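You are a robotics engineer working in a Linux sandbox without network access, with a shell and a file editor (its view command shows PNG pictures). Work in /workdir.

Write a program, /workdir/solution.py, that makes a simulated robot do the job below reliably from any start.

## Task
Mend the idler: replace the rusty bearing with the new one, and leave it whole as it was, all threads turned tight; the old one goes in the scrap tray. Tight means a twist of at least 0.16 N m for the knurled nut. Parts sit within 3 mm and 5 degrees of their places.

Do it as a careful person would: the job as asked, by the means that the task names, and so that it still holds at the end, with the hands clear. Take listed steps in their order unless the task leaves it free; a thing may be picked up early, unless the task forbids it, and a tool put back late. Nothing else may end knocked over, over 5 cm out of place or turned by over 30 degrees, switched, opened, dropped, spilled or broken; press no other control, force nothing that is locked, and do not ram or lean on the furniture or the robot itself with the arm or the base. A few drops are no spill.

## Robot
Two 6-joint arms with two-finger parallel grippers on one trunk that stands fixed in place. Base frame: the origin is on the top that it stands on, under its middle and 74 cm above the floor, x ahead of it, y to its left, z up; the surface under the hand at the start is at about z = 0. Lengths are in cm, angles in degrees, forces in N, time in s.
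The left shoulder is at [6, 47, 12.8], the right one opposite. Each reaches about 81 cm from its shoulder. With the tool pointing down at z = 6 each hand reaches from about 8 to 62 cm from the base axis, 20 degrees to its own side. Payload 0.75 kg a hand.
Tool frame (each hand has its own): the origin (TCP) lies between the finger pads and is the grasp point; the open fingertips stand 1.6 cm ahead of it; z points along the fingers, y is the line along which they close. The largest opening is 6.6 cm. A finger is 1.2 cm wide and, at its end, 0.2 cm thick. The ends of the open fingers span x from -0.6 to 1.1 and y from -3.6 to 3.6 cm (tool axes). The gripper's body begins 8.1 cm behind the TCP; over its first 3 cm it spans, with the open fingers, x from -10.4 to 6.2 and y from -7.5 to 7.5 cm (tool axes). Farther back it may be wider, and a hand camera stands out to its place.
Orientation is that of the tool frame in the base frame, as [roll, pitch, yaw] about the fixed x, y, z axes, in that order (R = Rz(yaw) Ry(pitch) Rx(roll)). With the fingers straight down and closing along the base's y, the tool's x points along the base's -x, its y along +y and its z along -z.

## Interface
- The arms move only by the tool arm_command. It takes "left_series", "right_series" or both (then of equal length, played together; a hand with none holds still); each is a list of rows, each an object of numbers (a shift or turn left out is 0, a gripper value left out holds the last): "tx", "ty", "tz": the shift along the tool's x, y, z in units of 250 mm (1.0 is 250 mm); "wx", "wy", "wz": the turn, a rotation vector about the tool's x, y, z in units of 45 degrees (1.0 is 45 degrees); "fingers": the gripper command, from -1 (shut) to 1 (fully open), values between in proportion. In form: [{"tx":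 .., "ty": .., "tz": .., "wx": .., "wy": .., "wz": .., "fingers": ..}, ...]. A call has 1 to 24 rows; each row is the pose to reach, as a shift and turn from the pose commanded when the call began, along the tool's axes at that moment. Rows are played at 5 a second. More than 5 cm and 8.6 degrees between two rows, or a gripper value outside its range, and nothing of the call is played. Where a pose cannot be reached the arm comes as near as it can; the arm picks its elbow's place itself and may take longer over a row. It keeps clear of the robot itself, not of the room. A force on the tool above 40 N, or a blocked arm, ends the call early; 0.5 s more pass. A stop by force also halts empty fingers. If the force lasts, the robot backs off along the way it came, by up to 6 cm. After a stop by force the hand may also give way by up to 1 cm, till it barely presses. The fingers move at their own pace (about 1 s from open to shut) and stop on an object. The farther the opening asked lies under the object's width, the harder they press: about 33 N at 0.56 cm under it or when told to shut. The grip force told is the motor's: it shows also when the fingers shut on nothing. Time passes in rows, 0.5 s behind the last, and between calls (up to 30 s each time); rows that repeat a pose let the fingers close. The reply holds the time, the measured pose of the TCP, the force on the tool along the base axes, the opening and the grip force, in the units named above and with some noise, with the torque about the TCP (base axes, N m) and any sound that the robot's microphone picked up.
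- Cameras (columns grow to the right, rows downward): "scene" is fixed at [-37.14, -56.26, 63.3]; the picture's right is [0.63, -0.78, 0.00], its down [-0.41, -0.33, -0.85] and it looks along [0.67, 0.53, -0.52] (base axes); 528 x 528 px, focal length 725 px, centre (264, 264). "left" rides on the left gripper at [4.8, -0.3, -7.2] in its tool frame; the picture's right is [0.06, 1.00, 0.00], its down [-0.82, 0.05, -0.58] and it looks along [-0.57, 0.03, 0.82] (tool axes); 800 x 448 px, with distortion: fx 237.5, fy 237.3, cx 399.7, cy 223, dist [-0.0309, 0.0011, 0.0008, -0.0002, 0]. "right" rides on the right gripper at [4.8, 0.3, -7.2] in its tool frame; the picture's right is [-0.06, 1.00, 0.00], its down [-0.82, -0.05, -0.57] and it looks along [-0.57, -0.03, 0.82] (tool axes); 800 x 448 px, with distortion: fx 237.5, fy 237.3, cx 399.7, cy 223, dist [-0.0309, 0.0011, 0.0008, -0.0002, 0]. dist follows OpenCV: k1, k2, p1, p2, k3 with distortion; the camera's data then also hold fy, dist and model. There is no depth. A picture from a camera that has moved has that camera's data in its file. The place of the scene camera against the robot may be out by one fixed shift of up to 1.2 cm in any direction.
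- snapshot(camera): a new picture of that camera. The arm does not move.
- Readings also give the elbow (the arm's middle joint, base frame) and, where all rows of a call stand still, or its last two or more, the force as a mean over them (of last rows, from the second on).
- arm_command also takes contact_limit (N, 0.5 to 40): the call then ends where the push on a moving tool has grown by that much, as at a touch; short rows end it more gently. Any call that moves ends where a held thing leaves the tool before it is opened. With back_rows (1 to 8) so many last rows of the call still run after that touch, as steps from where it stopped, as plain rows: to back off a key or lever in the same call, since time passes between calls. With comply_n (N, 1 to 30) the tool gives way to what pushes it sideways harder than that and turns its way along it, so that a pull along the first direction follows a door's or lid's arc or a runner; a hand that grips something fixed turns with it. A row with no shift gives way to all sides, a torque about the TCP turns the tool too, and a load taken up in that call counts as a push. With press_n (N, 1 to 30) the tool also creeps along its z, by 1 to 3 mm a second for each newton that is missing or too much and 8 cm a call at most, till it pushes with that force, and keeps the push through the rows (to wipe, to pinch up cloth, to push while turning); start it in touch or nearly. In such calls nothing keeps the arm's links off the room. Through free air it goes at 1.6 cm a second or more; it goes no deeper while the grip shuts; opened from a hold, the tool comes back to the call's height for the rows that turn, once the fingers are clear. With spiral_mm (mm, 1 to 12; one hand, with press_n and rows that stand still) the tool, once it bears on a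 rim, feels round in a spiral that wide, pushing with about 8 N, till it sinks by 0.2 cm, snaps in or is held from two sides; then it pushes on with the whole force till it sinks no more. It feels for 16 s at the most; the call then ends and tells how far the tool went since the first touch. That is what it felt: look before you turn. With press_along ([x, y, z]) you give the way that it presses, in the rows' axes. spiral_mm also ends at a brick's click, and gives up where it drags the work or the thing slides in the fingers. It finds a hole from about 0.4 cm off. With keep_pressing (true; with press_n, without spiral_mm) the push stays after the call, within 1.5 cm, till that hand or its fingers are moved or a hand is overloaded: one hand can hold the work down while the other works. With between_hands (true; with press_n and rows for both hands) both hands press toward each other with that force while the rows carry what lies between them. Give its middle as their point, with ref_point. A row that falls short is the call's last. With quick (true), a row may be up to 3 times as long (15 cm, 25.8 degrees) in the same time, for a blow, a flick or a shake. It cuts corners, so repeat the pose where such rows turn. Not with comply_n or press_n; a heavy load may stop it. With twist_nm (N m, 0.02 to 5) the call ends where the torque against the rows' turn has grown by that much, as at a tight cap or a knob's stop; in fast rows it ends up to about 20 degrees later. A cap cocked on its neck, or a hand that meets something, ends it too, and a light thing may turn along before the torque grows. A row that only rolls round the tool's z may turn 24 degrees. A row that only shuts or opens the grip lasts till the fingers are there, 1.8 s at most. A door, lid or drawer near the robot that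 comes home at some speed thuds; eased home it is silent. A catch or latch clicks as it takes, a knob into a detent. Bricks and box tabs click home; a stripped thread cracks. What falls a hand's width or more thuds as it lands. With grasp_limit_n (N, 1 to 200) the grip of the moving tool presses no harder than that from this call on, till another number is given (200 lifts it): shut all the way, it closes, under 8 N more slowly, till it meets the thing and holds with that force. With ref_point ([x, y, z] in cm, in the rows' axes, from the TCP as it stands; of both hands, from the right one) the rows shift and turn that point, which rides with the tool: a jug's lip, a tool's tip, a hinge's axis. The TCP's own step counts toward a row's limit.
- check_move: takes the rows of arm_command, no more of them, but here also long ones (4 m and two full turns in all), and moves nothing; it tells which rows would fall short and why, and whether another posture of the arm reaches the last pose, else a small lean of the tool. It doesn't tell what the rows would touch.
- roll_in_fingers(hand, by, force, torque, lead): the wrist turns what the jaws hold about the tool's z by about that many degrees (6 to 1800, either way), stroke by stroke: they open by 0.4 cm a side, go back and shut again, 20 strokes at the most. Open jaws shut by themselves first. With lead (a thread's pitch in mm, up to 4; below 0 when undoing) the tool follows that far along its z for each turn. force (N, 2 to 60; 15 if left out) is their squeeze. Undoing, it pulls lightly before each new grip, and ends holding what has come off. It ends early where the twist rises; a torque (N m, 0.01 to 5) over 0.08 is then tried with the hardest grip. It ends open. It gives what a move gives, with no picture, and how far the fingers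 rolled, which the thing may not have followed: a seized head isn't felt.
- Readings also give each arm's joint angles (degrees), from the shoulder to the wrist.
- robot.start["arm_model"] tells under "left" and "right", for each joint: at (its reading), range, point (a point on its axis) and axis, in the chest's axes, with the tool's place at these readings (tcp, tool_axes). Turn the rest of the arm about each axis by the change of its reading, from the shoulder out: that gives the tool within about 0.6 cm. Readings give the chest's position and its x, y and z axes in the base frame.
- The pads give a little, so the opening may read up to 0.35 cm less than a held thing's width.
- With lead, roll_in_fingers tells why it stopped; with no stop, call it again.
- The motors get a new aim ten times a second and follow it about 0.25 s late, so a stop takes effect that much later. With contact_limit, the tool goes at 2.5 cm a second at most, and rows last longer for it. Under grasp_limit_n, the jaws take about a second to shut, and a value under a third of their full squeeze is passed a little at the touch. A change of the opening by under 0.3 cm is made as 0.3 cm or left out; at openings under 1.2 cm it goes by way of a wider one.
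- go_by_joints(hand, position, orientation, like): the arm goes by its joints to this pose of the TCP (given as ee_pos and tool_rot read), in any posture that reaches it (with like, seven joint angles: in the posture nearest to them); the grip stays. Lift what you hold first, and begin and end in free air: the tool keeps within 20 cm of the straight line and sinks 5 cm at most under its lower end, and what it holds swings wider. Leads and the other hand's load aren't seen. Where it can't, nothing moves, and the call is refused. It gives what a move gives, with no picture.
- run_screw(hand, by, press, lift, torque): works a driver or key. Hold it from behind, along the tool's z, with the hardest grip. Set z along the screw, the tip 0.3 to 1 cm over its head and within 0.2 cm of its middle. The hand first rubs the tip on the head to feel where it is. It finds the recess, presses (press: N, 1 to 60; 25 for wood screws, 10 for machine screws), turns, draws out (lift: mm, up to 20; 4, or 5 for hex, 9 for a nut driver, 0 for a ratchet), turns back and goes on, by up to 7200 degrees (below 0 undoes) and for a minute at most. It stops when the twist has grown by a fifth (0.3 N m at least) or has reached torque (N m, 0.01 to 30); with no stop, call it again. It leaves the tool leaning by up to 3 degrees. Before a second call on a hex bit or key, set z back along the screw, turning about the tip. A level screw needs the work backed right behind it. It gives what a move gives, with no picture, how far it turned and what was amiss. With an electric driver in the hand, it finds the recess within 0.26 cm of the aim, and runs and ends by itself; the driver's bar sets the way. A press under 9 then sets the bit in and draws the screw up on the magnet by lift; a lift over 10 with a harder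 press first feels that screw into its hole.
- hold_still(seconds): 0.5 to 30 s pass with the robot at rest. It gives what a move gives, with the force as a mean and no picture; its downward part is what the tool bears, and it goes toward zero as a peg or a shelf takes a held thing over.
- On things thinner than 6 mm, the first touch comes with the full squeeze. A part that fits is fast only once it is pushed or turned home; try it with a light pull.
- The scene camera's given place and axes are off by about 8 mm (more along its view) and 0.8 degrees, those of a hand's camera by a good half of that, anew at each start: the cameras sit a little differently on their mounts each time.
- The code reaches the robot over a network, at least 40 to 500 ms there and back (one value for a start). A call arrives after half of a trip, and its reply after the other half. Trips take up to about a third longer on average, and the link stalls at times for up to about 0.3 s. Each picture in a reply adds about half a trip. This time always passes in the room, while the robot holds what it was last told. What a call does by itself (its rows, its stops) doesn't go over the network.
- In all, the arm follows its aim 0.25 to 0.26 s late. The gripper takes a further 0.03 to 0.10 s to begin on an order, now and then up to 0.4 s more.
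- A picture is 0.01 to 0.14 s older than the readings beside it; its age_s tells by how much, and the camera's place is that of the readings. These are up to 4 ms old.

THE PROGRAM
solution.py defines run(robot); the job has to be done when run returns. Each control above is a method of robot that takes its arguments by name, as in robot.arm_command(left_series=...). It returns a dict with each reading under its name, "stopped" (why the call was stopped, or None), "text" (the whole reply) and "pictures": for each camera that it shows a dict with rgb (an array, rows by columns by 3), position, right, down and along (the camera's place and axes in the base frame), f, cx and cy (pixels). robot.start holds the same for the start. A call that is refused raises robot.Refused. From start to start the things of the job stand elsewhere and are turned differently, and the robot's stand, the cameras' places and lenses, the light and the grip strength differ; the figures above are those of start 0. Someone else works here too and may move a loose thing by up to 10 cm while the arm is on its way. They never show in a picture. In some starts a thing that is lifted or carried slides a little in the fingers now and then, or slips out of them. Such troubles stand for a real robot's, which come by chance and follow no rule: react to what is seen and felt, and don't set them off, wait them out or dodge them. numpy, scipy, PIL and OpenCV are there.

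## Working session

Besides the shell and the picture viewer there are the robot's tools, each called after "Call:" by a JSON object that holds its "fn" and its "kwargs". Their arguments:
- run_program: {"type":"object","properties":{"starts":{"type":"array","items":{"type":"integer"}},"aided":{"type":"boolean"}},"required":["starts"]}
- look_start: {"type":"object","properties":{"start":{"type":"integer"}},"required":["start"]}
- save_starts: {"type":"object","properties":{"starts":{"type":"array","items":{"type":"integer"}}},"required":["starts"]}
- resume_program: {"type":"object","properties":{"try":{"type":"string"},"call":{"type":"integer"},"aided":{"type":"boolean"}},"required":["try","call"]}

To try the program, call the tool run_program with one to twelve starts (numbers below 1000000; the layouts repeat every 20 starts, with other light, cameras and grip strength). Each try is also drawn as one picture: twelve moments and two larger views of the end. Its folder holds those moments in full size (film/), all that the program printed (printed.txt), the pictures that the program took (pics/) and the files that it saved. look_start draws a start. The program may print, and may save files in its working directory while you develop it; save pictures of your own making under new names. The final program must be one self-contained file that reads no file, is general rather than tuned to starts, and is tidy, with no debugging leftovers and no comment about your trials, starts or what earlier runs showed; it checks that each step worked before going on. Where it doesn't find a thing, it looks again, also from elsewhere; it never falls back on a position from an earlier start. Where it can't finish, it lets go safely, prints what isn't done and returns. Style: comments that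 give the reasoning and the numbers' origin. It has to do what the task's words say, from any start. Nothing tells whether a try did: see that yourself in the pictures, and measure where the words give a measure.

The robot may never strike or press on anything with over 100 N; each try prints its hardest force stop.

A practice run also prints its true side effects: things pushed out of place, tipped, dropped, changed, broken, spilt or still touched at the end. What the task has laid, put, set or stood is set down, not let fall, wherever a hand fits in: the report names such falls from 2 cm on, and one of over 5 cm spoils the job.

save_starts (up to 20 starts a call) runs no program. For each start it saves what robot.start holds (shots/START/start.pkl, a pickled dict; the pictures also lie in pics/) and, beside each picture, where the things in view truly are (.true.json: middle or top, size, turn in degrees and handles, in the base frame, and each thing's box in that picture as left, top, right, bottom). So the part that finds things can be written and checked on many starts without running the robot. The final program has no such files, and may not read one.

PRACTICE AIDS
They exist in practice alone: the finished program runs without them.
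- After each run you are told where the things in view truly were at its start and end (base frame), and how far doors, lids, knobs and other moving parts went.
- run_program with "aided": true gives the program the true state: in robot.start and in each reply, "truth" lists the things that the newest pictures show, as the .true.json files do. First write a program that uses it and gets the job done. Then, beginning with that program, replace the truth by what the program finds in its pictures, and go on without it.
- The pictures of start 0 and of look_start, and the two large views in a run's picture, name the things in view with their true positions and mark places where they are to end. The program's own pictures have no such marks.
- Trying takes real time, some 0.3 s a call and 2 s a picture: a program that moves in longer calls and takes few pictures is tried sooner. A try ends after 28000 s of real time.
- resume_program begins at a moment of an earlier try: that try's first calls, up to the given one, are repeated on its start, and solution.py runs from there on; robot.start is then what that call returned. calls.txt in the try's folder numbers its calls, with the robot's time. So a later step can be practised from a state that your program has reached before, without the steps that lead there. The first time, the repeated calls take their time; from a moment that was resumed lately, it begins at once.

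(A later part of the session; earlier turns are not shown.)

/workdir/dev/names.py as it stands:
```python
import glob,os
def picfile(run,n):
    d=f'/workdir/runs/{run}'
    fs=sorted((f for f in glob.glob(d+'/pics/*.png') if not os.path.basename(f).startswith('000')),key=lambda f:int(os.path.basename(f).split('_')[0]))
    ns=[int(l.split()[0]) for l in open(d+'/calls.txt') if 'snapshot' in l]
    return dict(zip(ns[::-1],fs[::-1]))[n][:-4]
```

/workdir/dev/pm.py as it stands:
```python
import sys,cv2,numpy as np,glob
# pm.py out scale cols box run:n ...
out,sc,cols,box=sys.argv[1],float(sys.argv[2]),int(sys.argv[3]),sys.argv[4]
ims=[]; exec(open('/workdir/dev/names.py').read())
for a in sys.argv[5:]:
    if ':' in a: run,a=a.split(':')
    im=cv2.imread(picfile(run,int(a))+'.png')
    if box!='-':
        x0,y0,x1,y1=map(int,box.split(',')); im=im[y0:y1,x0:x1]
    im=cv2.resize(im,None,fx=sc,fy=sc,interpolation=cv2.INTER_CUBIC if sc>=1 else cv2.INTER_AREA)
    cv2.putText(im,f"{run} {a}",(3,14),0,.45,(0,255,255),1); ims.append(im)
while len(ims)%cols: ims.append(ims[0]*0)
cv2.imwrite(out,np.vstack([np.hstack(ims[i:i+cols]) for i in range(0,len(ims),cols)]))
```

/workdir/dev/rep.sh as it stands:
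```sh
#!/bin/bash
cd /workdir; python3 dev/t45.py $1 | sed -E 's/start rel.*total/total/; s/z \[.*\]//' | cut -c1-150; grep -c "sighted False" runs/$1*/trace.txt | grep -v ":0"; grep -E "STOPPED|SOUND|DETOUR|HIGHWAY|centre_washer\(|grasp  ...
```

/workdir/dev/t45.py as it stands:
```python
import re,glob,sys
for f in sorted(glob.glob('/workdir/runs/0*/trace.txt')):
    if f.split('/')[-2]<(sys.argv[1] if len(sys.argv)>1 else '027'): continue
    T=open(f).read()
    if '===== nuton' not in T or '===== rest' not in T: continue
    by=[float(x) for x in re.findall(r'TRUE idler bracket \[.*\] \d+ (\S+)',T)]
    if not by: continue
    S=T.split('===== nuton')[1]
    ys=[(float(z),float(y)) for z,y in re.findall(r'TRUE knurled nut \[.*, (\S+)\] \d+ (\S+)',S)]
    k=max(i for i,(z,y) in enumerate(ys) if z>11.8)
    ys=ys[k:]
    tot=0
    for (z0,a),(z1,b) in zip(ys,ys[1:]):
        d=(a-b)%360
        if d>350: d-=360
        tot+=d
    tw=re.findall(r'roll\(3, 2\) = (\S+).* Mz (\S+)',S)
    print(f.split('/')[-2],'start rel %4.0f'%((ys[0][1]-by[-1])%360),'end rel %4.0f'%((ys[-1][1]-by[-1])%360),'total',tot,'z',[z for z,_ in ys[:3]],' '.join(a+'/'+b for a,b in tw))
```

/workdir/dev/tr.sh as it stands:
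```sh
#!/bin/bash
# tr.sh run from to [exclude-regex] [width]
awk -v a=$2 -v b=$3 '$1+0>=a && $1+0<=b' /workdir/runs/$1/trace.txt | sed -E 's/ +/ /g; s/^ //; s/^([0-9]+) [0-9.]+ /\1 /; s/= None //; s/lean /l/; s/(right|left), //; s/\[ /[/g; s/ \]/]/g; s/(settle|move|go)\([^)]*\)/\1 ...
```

Call:
{"fn": "run_program", "kwargs": {"starts": [159,160,161,162,163,164,166,167,168,169,170,171], "aided": true}}

```text
start 159: the program ran to its end; ended at 935 s after 567 calls; force stops 0; side effects: none; picture: runs/043_start159/film.png
truly, at the start (base frame, cm): idler bracket middle [32.6, 11.2, 5.5], turned -132.0 degrees; new bearing middle [33.8, 39.5, 1.5], turned -139.0 degrees; step pulley middle [32.6, 11.2, 6.4], turned -132.0 degrees; flanged bush middle [32.6, 11.2, 8.4], turned -132.0 degrees; end washer middle [32.6, 11.2, 9.9], turned -132.0 degrees; knurled nut middle [32.6, 11.2, 10.9], turned -132.0 degrees; scrap top [34.6, -28.9, 0.4], turned -61.0 degrees; pulley leaflet middle [54.4, 9.7, 13.3], turned -90.0 degrees; scrap tray middle [34.6, -28.9, 1.3], turned -61.0 degrees; spares board middle [31.9, 36.9, 0.8], turned -104.0 degrees
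truly, at the end (base frame, cm): idler bracket middle [32.6, 11.2, 5.5], turned -132.0 degrees; step pulley middle [32.6, 11.2, 6.4], turned -128.0 degrees; end washer middle [32.6, 11.3, 9.9], turned -130.0 degrees; knurled nut middle [32.6, 11.2, 10.9], turned 34.0 degrees; rusty bearing middle [34.7, -28.7, 1.0], turned 175.0 degrees; scrap top [34.6, -28.9, 0.4], turned -61.0 degrees; spares board middle [31.9, 36.9, 0.8], turned -104.0 degrees; scrap tray middle [34.6, -28.9, 1.3], turned -61.0 degrees; pulley leaflet middle [54.4, 9.7, 13.3], turned -90.0 degrees
survey@0 nutoff@33 stackoff@123 scrap@177 [248: the rusty bearing slipped out of the right hand] newon@290 [311: the new bearing slipped out of the left hand] stackon@393 nuton@458 rest@566 DONE 567 934.7 left wall 2181 cpu 15

start 160: the program ran to its end; ended at 953 s after 563 calls; force stops 0; side effects: none; picture: runs/043_start160/film.png
truly, at the start (base frame, cm): idler bracket middle [22.5, -7.5, 5.5], turned -139.0 degrees; new bearing middle [33.2, 19.4, 1.1], turned -25.0 degrees; step pulley middle [22.5, -7.5, 6.4], turned -139.0 degrees; end washer middle [22.5, -7.5, 9.9], turned -139.0 degrees; knurled nut middle [22.5, -7.5, 10.9], turned -139.0 degrees; scrap top [28.3, -32.3, 0.4], turned -126.0 degrees; scrap tray middle [28.3, -32.3, 1.3], turned -126.0 degrees; spares board middle [28.1, 24.3, 0.8], turned -98.0 degrees; pulley leaflet middle [48.4, -5.3, 13.3], turned -92.0 degrees
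truly, at the end (base frame, cm): idler bracket middle [22.1, -7.5, 5.5], turned -136.0 degrees; new bearing middle [22.1, -7.6, 3.4], turned -1.0 degrees; step pulley middle [22.1, -7.5, 6.4], turned -138.0 degrees; end washer middle [22.1, -7.6, 9.9], turned -137.0 degrees; knurled nut middle [22.1, -7.5, 10.9], turned -37.0 degrees; rusty bearing middle [28.3, -32.4, 1.0], turned 137.0 degrees; scrap top [28.3, -32.3, 0.4], turned -126.0 degrees; scrap tray middle [28.3, -32.3, 1.3], turned -126.0 degrees; spares board middle [28.1, 24.3, 0.8], turned -98.0 degrees; pulley leaflet middle [48.4, -5.3, 13.3], turned -92.0 degrees
survey@0 nutoff@32 stackoff@161 scrap@205 newon@264 stackon@389 nuton@450 rest@562 DONE 563 953.0 right wall 2314 cpu 14

start 161: the program ran to its end; ended at 1068 s after 537 calls; force stops 0; side effects: none; picture: runs/043_start161/film.png
truly, at the start (base frame, cm): idler bracket middle [21.3, 5.1, 5.5], turned -130.0 degrees; new bearing middle [40.4, 29.0, 1.5], turned -142.0 degrees; step pulley middle [21.3, 5.1, 6.4], turned -130.0 degrees; end washer middle [21.3, 5.1, 9.9], turned -130.0 degrees; knurled nut middle [21.3, 5.1, 10.9], turned -130.0 degrees; scrap top [32.1, -24.5, 0.4], turned -89.0 degrees; scrap tray middle [32.1, -24.5, 1.3], turned -89.0 degrees; pulley leaflet middle [55.7, -0.7, 13.3], turned -97.0 degrees; spares board middle [42.7, 35.7, 0.8], turned -86.0 degrees
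truly, at the end (base frame, cm): idler bracket middle [20.8, 5.1, 5.5], turned -135.0 degrees; step pulley middle [20.8, 5.1, 6.4], turned -136.0 degrees; end washer middle [20.8, 5.2, 9.9], turned -136.0 degrees; knurled nut middle [20.8, 5.1, 10.9], turned 106.0 degrees; rusty bearing middle [32.2, -24.4, 1.0], turned -127.0 degrees; scrap top [32.1, -24.5, 0.4], turned -89.0 degrees; spares board middle [42.7, 35.7, 0.8], turned -86.0 degrees; scrap tray middle [32.1, -24.5, 1.3], turned -89.0 degrees
survey@0 nutoff@32 stackoff@121 scrap@178 newon@265 stackon@328 nuton@416 rest@536 DONE 537 1067.8 left wall 2446 cpu 13

start 162: the program ran to its end; ended at 842 s after 481 calls; force stops 0; side effects: none; picture: runs/043_start162/film.png
truly, at the start (base frame, cm): idler bracket middle [19.1, -6.1, 5.5], turned -112.0 degrees; new bearing middle [27.9, 32.7, 1.5], turned 116.0 degrees; step pulley middle [19.1, -6.1, 6.4], turned -112.0 degrees; flanged bush middle [19.1, -6.1, 8.4], turned -112.0 degrees; end washer middle [19.1, -6.1, 9.9], turned -112.0 degrees; knurled nut middle [19.1, -6.1, 10.9], turned -112.0 degrees; scrap top [23.8, -25.4, 0.4], turned -63.0 degrees; spares board middle [27.3, 38.4, 0.8], turned -67.0 degrees; scrap tray middle [23.8, -25.4, 1.3], turned -63.0 degrees
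truly, at the end (base frame, cm): idler bracket middle [19.1, -6.1, 5.5], turned -112.0 degrees; new bearing middle [19.1, -6.1, 3.4], turned 147.0 degrees; step pulley middle [19.1, -6.0, 6.4], turned -113.0 degrees; flanged bush middle [19.1, -6.0, 8.4], turned -113.0 degrees; end washer middle [19.1, -6.0, 9.9], turned -117.0 degrees; knurled nut middle [-4.1, -9.6, 0.8], turned -89.0 degrees; rusty bearing middle [24.1, -25.3, 1.0], turned -147.0 degrees; scrap top [23.8, -25.4, 0.4], turned -63.0 degrees; spares board middle [27.3, 38.4, 0.8], turned -67.0 degrees; scrap tray middle [23.8, -25.4, 1.3], turned -63.0 degrees; pulley leaflet middle [45.4, 4.1, 13.3], turned -94.0 degrees
survey@0 nutoff@32 stackoff@112 scrap@161 newon@216 stackon@326 nuton@387 [409: the right arm did not get to [ -4. -10.   6.]] [427: the right arm did not get to [ -4. -10.   5.]] [445: the right arm did not get to [ -4. -10.   6.]] [463: the right arm did not get to [ -4. -10.   5.]] [481: the right arm did not get to [ -4. -10.   6.]] FAILED 481 Trouble('the right arm did not get to [ -4. -10.   6.]')

start 163: the program ran to its end; ended at 968 s after 514 calls; force stops 0; side effects: none; picture: runs/043_start163/film.png
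truly, at the start (base frame, cm): idler bracket middle [22.4, 7.9, 5.5], turned -56.0 degrees; new bearing middle [32.6, 45.9, 1.5], turned -29.0 degrees; step pulley middle [22.4, 7.9, 6.4], turned -56.0 degrees; flanged bush middle [22.4, 7.9, 8.4], turned -56.0 degrees; end washer middle [22.4, 7.9, 9.9], turned -56.0 degrees; knurled nut middle [22.4, 7.9, 10.9], turned -56.0 degrees; scrap top [33.0, -22.7, 0.4], turned -112.0 degrees; scrap tray middle [33.0, -22.7, 1.3], turned -112.0 degrees; pulley leaflet middle [55.3, -0.3, 13.3], turned -87.0 degrees; spares board middle [30.2, 42.8, 0.8], turned -114.0 degrees
truly, at the end (base frame, cm): idler bracket middle [22.1, 8.0, 5.5], turned -58.0 degrees; step pulley middle [22.1, 8.0, 6.4], turned -57.0 degrees; flanged bush middle [22.1, 8.0, 8.4], turned -57.0 degrees; end washer middle [22.1, 8.0, 9.9], turned -58.0 degrees; knurled nut middle [22.1, 8.0, 10.9], turned 97.0 degrees; rusty bearing middle [33.1, -22.6, 1.0], turned -136.0 degrees; scrap top [33.0, -22.7, 0.4], turned -112.0 degrees; spares board middle [30.2, 42.8, 0.8], turned -114.0 degrees; scrap tray middle [33.0, -22.7, 1.3], turned -112.0 degrees
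survey@0 nutoff@32 stackoff@131 scrap@178 newon@257 stackon@346 nuton@401 rest@513 DONE 514 968.1 left wall 2224 cpu 12

start 164: the program ran to its end; ended at 907 s after 502 calls; force stops 0; side effects: none; picture: runs/043_start164/film.png
truly, at the start (base frame, cm): idler bracket middle [22.0, 5.2, 5.5], turned -102.0 degrees; new bearing middle [37.7, 40.6, 1.5], turned 142.0 degrees; step pulley middle [22.0, 5.2, 6.4], turned -102.0 degrees; flanged bush middle [22.0, 5.2, 8.4], turned -102.0 degrees; end washer middle [22.0, 5.2, 9.9], turned -102.0 degrees; knurled nut middle [22.0, 5.2, 10.9], turned -102.0 degrees; scrap top [41.9, -18.9, 0.4], turned -61.0 degrees; scrap tray middle [41.9, -18.9, 1.3], turned -61.0 degrees; spares board middle [36.6, 34.6, 0.8], turned -70.0 degrees; pulley leaflet middle [57.7, 8.7, 13.3], turned -86.0 degrees
truly, at the end (base frame, cm): idler bracket middle [21.9, 5.2, 5.5], turned -103.0 degrees; step pulley middle [21.9, 5.2, 6.4], turned -110.0 degrees; end washer middle [21.9, 5.2, 9.9], turned -110.0 degrees; knurled nut middle [21.9, 5.2, 10.9], turned 54.0 degrees; rusty bearing middle [42.0, -18.9, 1.0], turned -157.0 degrees; scrap top [41.9, -18.9, 0.4], turned -61.0 degrees; spares board middle [36.6, 34.6, 0.8], turned -70.0 degrees; scrap tray middle [41.9, -18.9, 1.3], turned -61.0 degrees; pulley leaflet middle [57.7, 8.7, 13.3], turned -86.0 degrees
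survey@0 nutoff@32 stackoff@121 scrap@169 newon@266 stackon@333 nuton@393 rest@500 DONE 502 907.0 left wall 2202 cpu 12

start 166: the program ran to its end; ended at 1239 s after 591 calls; force stops 0; side effects: none; picture: runs/043_start166/film.png
truly, at the start (base frame, cm): idler bracket middle [23.3, 1.7, 5.5], turned -159.0 degrees; new bearing middle [34.4, 37.9, 1.5], turned -13.0 degrees; step pulley middle [23.3, 1.7, 6.4], turned -159.0 degrees; flanged bush middle [23.3, 1.7, 8.4], turned -159.0 degrees; end washer middle [23.3, 1.7, 9.9], turned -159.0 degrees; knurled nut middle [23.3, 1.7, 10.9], turned -159.0 degrees; scrap top [29.8, -23.5, 0.4], turned -92.0 degrees; scrap tray middle [29.8, -23.5, 1.3], turned -92.0 degrees; pulley leaflet middle [49.3, -1.4, 13.3], turned -89.0 degrees; spares board middle [30.0, 36.5, 0.8], turned -91.0 degrees
truly, at the end (base frame, cm): idler bracket middle [23.3, 1.7, 5.5], turned -159.0 degrees; step pulley middle [23.3, 1.7, 6.4], turned -159.0 degrees; end washer middle [23.3, 1.7, 9.9], turned -158.0 degrees; knurled nut middle [23.3, 1.7, 10.9], turned -14.0 degrees; rusty bearing middle [30.0, -23.5, 1.0], turned 142.0 degrees; scrap top [29.8, -23.5, 0.4], turned -92.0 degrees; spares board middle [30.0, 36.5, 0.8], turned -91.0 degrees; scrap tray middle [29.8, -23.5, 1.3], turned -92.0 degrees; pulley leaflet middle [49.3, -1.4, 13.3], turned -89.0 degrees
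survey@0 nutoff@32 stackoff@122 scrap@181 newon@342 stackon@419 nuton@478 rest@589 DONE 591 1238.6 left wall 2691 cpu 15

start 167: the program ran to its end; ended at 855 s after 515 calls; force stops 0; side effects: none; picture: runs/043_start167/film.png
truly, at the start (base frame, cm): idler bracket middle [5.5, 20.3, 5.5], turned -63.0 degrees; new bearing middle [26.2, 31.4, 1.1], turned 180.0 degrees; step pulley middle [5.5, 20.3, 6.4], turned -63.0 degrees; end washer middle [5.5, 20.3, 9.9], turned -63.0 degrees; knurled nut middle [5.5, 20.3, 10.9], turned -63.0 degrees; scrap top [25.5, -21.4, 0.4], turned -65.0 degrees; spares board middle [24.5, 39.2, 0.8], turned -69.0 degrees; scrap tray middle [25.5, -21.4, 1.3], turned -65.0 degrees; pulley leaflet middle [46.7, 4.0, 13.3], turned -88.0 degrees
truly, at the end (base frame, cm): idler bracket middle [5.6, 20.3, 5.5], turned -62.0 degrees; step pulley middle [5.6, 20.3, 6.4], turned -60.0 degrees; end washer middle [5.6, 20.3, 9.9], turned -61.0 degrees; knurled nut middle [5.6, 20.3, 10.9], turned 110.0 degrees; rusty bearing middle [25.3, -21.7, 1.0], turned -19.0 degrees; scrap top [25.5, -21.4, 0.4], turned -65.0 degrees; spares board middle [24.5, 39.2, 0.8], turned -69.0 degrees; scrap tray middle [25.5, -21.4, 1.3], turned -65.0 degrees; pulley leaflet middle [46.7, 4.0, 13.3], turned -88.0 degrees
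survey@0 nutoff@32 stackoff@115 scrap@163 newon@244 stackon@349 nuton@413 rest@513 DONE 515 855.0 left wall 2046 cpu 14

start 168: the program ran to its end; ended at 1044 s after 577 calls; force stops 0; side effects: none; picture: runs/043_start168/film.png
truly, at the start (base frame, cm): idler bracket middle [23.5, 17.2, 5.5], turned -132.0 degrees; new bearing middle [32.3, 39.9, 1.5], turned 58.0 degrees; step pulley middle [23.5, 17.2, 6.4], turned -132.0 degrees; flanged bush middle [23.5, 17.2, 8.4], turned -132.0 degrees; end washer middle [23.5, 17.2, 9.9], turned -132.0 degrees; knurled nut middle [23.5, 17.2, 10.9], turned -132.0 degrees; scrap top [28.0, -22.1, 0.4], turned -114.0 degrees; spares board middle [31.3, 35.6, 0.8], turned -99.0 degrees; pulley leaflet middle [49.6, 12.8, 13.3], turned -92.0 degrees; scrap tray middle [28.0, -22.1, 1.3], turned -114.0 degrees
truly, at the end (base frame, cm): idler bracket middle [23.3, 17.3, 5.5], turned -135.0 degrees; step pulley middle [23.2, 17.2, 6.4], turned -134.0 degrees; end washer middle [23.2, 17.3, 9.9], turned -134.0 degrees; knurled nut middle [23.3, 17.3, 10.9], turned -76.0 degrees; rusty bearing middle [28.1, -22.1, 1.0], turned 150.0 degrees; scrap top [28.0, -22.1, 0.4], turned -114.0 degrees; spares board middle [31.3, 35.6, 0.8], turned -99.0 degrees; scrap tray middle [28.0, -22.1, 1.3], turned -114.0 degrees; pulley leaflet middle [49.6, 12.8, 13.3], turned -92.0 degrees
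survey@0 nutoff@33 stackoff@197 scrap@249 newon@329 stackon@396 nuton@470 rest@576 DONE 577 1043.8 left wall 2453 cpu 13

start 169: the program ran to its end; ended at 1152 s after 559 calls; force stops 0; side effects: none; picture: runs/043_start169/film.png
truly, at the start (base frame, cm): idler bracket middle [27.1, 15.8, 5.5], turned -76.0 degrees; new bearing middle [26.1, 34.3, 1.1], turned 41.0 degrees; step pulley middle [27.1, 15.8, 6.4], turned -76.0 degrees; flanged bush middle [27.1, 15.8, 8.4], turned -76.0 degrees; end washer middle [27.1, 15.8, 9.9], turned -76.0 degrees; knurled nut middle [27.1, 15.8, 10.9], turned -76.0 degrees; scrap top [25.8, -20.1, 0.4], turned -112.0 degrees; spares board middle [28.0, 42.4, 0.8], turned -87.0 degrees; pulley leaflet middle [47.0, 11.0, 13.3], turned -93.0 degrees; scrap tray middle [25.8, -20.1, 1.3], turned -112.0 degrees
truly, at the end (base frame, cm): idler bracket middle [26.8, 14.8, 5.5], turned -66.0 degrees; step pulley middle [26.8, 14.8, 6.4], turned -72.0 degrees; flanged bush middle [26.8, 14.8, 8.4], turned -72.0 degrees; end washer middle [26.8, 14.8, 9.9], turned -68.0 degrees; knurled nut middle [26.8, 14.8, 10.9], turned 151.0 degrees; rusty bearing middle [25.9, -20.2, 1.0], turned 179.0 degrees; scrap top [25.8, -20.1, 0.4], turned -112.0 degrees; spares board middle [28.0, 42.4, 0.8], turned -87.0 degrees; pulley leaflet middle [47.0, 11.0, 13.3], turned -93.0 degrees; scrap tray middle [25.8, -20.1, 1.3], turned -112.0 degrees
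survey@0 nutoff@33 [118: the nut slipped out of the left hand] stackoff@164 scrap@214 newon@299 stackon@402 nuton@463 rest@558 DONE 559 1152.0 left wall 2598 cpu 14

start 170: the program ran to its end; ended at 904 s after 541 calls; force stops 0; side effects: none; picture: runs/043_start170/film.png
truly, at the start (base frame, cm): idler bracket middle [26.4, 3.2, 5.5], turned -101.0 degrees; new bearing middle [24.0, 37.5, 1.2], turned 123.0 degrees; step pulley middle [26.4, 3.2, 6.4], turned -101.0 degrees; flanged bush middle [26.4, 3.2, 8.4], turned -101.0 degrees; end washer middle [26.4, 3.2, 9.9], turned -101.0 degrees; knurled nut middle [26.4, 3.2, 10.9], turned -101.0 degrees; scrap top [39.4, -20.9, 0.4], turned -62.0 degrees; pulley leaflet middle [52.5, 16.0, 13.3], turned -83.0 degrees; scrap tray middle [39.4, -20.9, 1.3], turned -62.0 degrees; spares board middle [28.1, 42.1, 0.8], turned -64.0 degrees
truly, at the end (base frame, cm): idler bracket middle [26.4, 3.3, 5.5], turned -100.0 degrees; step pulley middle [26.5, 3.3, 6.4], turned -102.0 degrees; flanged bush middle [26.5, 3.3, 8.4], turned -102.0 degrees; end washer middle [26.4, 3.2, 9.9], turned -99.0 degrees; knurled nut middle [26.4, 3.3, 10.9], turned 64.0 degrees; rusty bearing middle [39.6, -20.8, 1.0], turned -109.0 degrees; scrap top [39.4, -20.9, 0.4], turned -62.0 degrees; spares board middle [28.1, 42.1, 0.8], turned -64.0 degrees; scrap tray middle [39.4, -20.9, 1.3], turned -62.0 degrees; pulley leaflet middle [52.5, 16.0, 13.3], turned -83.0 degrees
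survey@0 nutoff@32 stackoff@116 scrap@170 newon@265 stackon@366 nuton@436 rest@540 DONE 541 904.2 left wall 2197 cpu 14

start 171: the program ran to its end; ended at 999 s after 591 calls; force stops 0; side effects: none; picture: runs/043_start171/film.png
truly, at the start (base frame, cm): idler bracket middle [23.7, 5.9, 5.5], turned -80.0 degrees; new bearing middle [36.2, 37.6, 1.5], turned 79.0 degrees; step pulley middle [23.7, 5.9, 6.4], turned -80.0 degrees; flanged bush middle [23.7, 5.9, 8.4], turned -80.0 degrees; end washer middle [23.7, 5.9, 9.9], turned -80.0 degrees; knurled nut middle [23.7, 5.9, 10.9], turned -80.0 degrees; scrap top [37.9, -28.4, 0.4], turned -99.0 degrees; pulley leaflet middle [54.4, 17.0, 13.3], turned -89.0 degrees; scrap tray middle [37.9, -28.4, 1.3], turned -99.0 degrees; spares board middle [34.0, 34.7, 0.8], turned -88.0 degrees
truly, at the end (base frame, cm): idler bracket middle [23.7, 5.9, 5.5], turned -80.0 degrees; step pulley middle [23.8, 5.9, 6.4], turned -82.0 degrees; flanged bush middle [23.8, 5.9, 8.4], turned -82.0 degrees; end washer middle [23.7, 5.9, 9.9], turned -82.0 degrees; knurled nut middle [23.7, 5.9, 10.9], turned -83.0 degrees; rusty bearing middle [38.1, -28.3, 1.0], turned -180.0 degrees; scrap top [37.9, -28.4, 0.4], turned -99.0 degrees; spares board middle [34.0, 34.7, 0.8], turned -88.0 degrees; scrap tray middle [37.9, -28.4, 1.3], turned -99.0 degrees; pulley leaflet middle [54.4, 17.0, 13.3], turned -89.0 degrees
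survey@0 nutoff@32 stackoff@211 scrap@263 newon@347 stackon@426 nuton@483 rest@589 DONE 591 998.6 left wall 2440 cpu 13
```

```bash
cd /workdir && dev/rep.sh 043
```

```text
043_start159 total 2161.0  1.77/0.31 2.84/0.30 2.81/0.44
043_start160 total 2153.0  1.73/0.30 2.90/0.24 3.30/0.20 3.34/0.10 2.35/0.23 2.62/0.38
043_start161 total 2162.0  1.63/0.29 3.37/0.28 2.94/0.22 3.06/0.20 3.38/0.12 3.27/0.09 1.89/0.28 3.21/0.32 2.47/0.37
043_start163 total 2161.0  1.40/0.37
043_start164 total 2162.0  2.43/0.29 2.61/0.31 2.83/0.31 3.11/0.35 2.83/0.38 2.99/0.40 3.13/0.32 2.49/0.40
043_start166 total 2161.0  1.65/0.35 2.96/0.35 3.12/0.36 2.63/0.47
043_start167 total 2161.0  1.73/0.28 3.01/0.32 3.28/0.34 2.41/0.47
043_start168 total 2155.0  1.49/0.36
043_start169 total 2154.0  1.40/0.30
043_start170 total 2158.0  1.77/0.34 2.70/0.36
043_start171 total 2156.0  1.63/0.27 2.89/0.30
runs/043_start160/trace.txt:1
runs/043_start163/trace.txt:1
runs/043_start169/trace.txt:1
159: 248 434.7 STOPPED stopped in row 9 (right hand): the held thing left the tool F [-1.7, -3.5, -1.2]
159: 311 534.7 STOPPED stopped in row 4 (left hand): the held thing left the tool F [5.1, -0.9, 1.6]
159: 317 543.7 height_on_shaft(new bearing, 0.20) = None tip [ 0.04 0.94 14.56] lean 0.0 q5 1 open 4.74 Mz 0.02 
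160: 51 106.9 height_on_shaft(nut, 0.05) = None tip [ 0.29 0.28 10.8 ] lean 0.5 q5 166 open 4.51 Mz -0.01 
161: 424 827.3 < examine = None tip [ 5.17 16.51 4.54] lean 10.3 q5 -55 open 5.05 Mz -0.06 
162: 395 655.7 < examine = None tip [-14.4 -7.18 5.3 ] lean 10.3 q5 -57 open 5.00 Mz -0.02 
162: 405 680.8 HIGHWAY
162: 423 719.4 HIGHWAY
162: 441 756.7 HIGHWAY
162: 459 794.5 HIGHWAY
162: 477 833.0 HIGHWAY
163: 501 945.6 height_on_shaft(nut, 0.05) = None tip [-0.27 0.24 10.45] lean 0.6 q5 -20 open 4.54 Mz -0.02 
166: 259 564.7 < grasp = False tip [-14.57 9.29 9.38] lean 3.7 q5 1 open 4.41 Mz 0.01 
169: 110 253.0 height_on_shaft(nut, 0.05) = None tip [ 0.37 -0.18 11.31] lean 0.4 q5 166 open 4.51 Mz 0.03 
169: 112 255.8 height_on_shaft(nut, 0.40) = None tip [ 0.28 0.43 11.3 ] lean 0.4 q5 76 open 4.51 Mz -0.04 
169: 114 258.6 height_on_shaft(nut, 0.10) = None tip [ 0.3 -0.13 11.3 ] lean 0.3 q5 166 open 4.51 Mz 0.02 
169: 118 268.7 STOPPED stopped in row 13 (left hand): the held thing left the tool F [-6.9, -1.5, -2.9]
170: 230 417.3 < grasp = False tip [-13.73 -2.96 6.92] lean 0.5 q5 47 open 4.40 Mz 0.00 
```

```bash
cd /workdir && dev/tr.sh 043_start162 387 412 "refit|sighted True|regrip|spin" 170 | grep -vE "TRUE (flan|end|step|rusty|scrap|spares)"; grep best_yaw runs/043_start162/trace.txt | tail -2 | sed -E 's/ +/ /g' | cut -c1-220; grep -E "^ *(404|405|406|407|408|409)\b" runs/043_start162/calls.txt | cut -c1-300; ls runs/043_start162/film; python3 dev/pm.py tmp/a.png 1 2 - 043_start162:401 403
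```

```text
387 washer_offset(pic, [22.45 -9.9 21.58]/35.4, [19.62 -6.41 3.9]/0.0) = [-0.02 0.03 -0.07] tip [0.18 -0.14 12.95] l0.5 q5 -60 open 4.50 Mz 0.03 
387 ===== nuton
389 go tip [-15.3 -8.19 15.34] l0.2 q5 1 open 5.00 Mz 0.03 
390 spot() = [4.13 -12.81 -0.03]/0.8 
390 < search = [4.13 -12.81 -0.03]/0.8 tip [-15.3 -8.19 15.34] l0.2 q5 1 open 5.00 Mz 0.03 
391 go tip [-16.27 -7.42 5.48] l10.7 q5 58 open 5.00 Mz -0.03 
392 TRUE knurled nut [-4.1, -9.6, 0.8] 0 -89.0
394 go tip [-14.4 -7.18 5.3] l10.3 q5 -57 open 5.00 Mz -0.02 
395 < examine tip [-14.4 -7.18 5.3] l10.3 q5 -57 open 5.00 Mz -0.02 
395 < pick tip [-14.4 -7.18 5.3] l10.3 q5 -57 open 5.00 Mz -0.02 
397 go tip [-15.06 -8.19 15.53] l0.2 q5 -0 open 5.00 Mz -0.04 
398 spot() = [-3.39 -9.91 0.33]/4.0 
398 < search = [-3.39 -9.91 0.33]/4.0 tip [-15.06 -8.19 15.53] l0.2 q5 -0 open 5.00 Mz -0.04 
400 go tip [-25.74 -8.33 7.34] l26.8 q5 86 open 5.00 Mz -0.15 
403 go tip [-18.33 -6.28 7.09] l26.9 q5 -85 open 5.00 Mz 0.15 
404 < examine = [-3.75 -9.78 -0.1]/0.0 tip [-18.33 -6.28 7.09] l26.9 q5 -85 open 5.00 Mz 0.15 
405 HIGHWAY
409 move tip [-22.45 -4.32 24.2] l4.9 q5 -18 open 4.10 Mz -0.03 
409 TROUBLE the right arm did not get to [-4. -10. 6.]
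 458 792.8 best_yaw(right, nut, [-225.78 -210.78 -195.78 -180.78 -165.78 -150.78 -135.78 -120.78 -105.78 -90.78 -75.78 -60.78 -45.78 -30.78 -15.78 -0.78 14.22 29.22 44.22 59.22 74.22], <function Job.close_in.<locals>.<la
 476 831.0 best_yaw(right, nut, [-225.78 -210.78 -195.78 -180.78 -165.78 -150.78 -135.78 -120.78 -105.78 -90.78 -75.78 -60.78 -45.78 -30.78 -15.78 -0.78 14.22 29.22 44.22 59.22 74.22], <function Job.close_in.<locals>.<la
404 679.0 s snapshot
405 680.8 s arm_command
406 686.0 s arm_command
407 687.6 s arm_command
408 689.0 s arm_command
409 689.7 s arm_command
00_0s.png
01_43s.png
02_72s.png
03_107s.png
04_158s.png
05_198s.png
06_275s.png
07_348s.png
08_480s.png
09_668s.png
10_743s.png
11_842s.pngTraceback (most recent call last):
  File "/workdir/dev/pm.py", line 7, in <module>
    im=cv2.imread(picfile(run,int(a))+'.png')
                  ~~~~~~~^^^^^^^^^^^^
  File "<string>", line 6, in picfile
KeyError: 403
```

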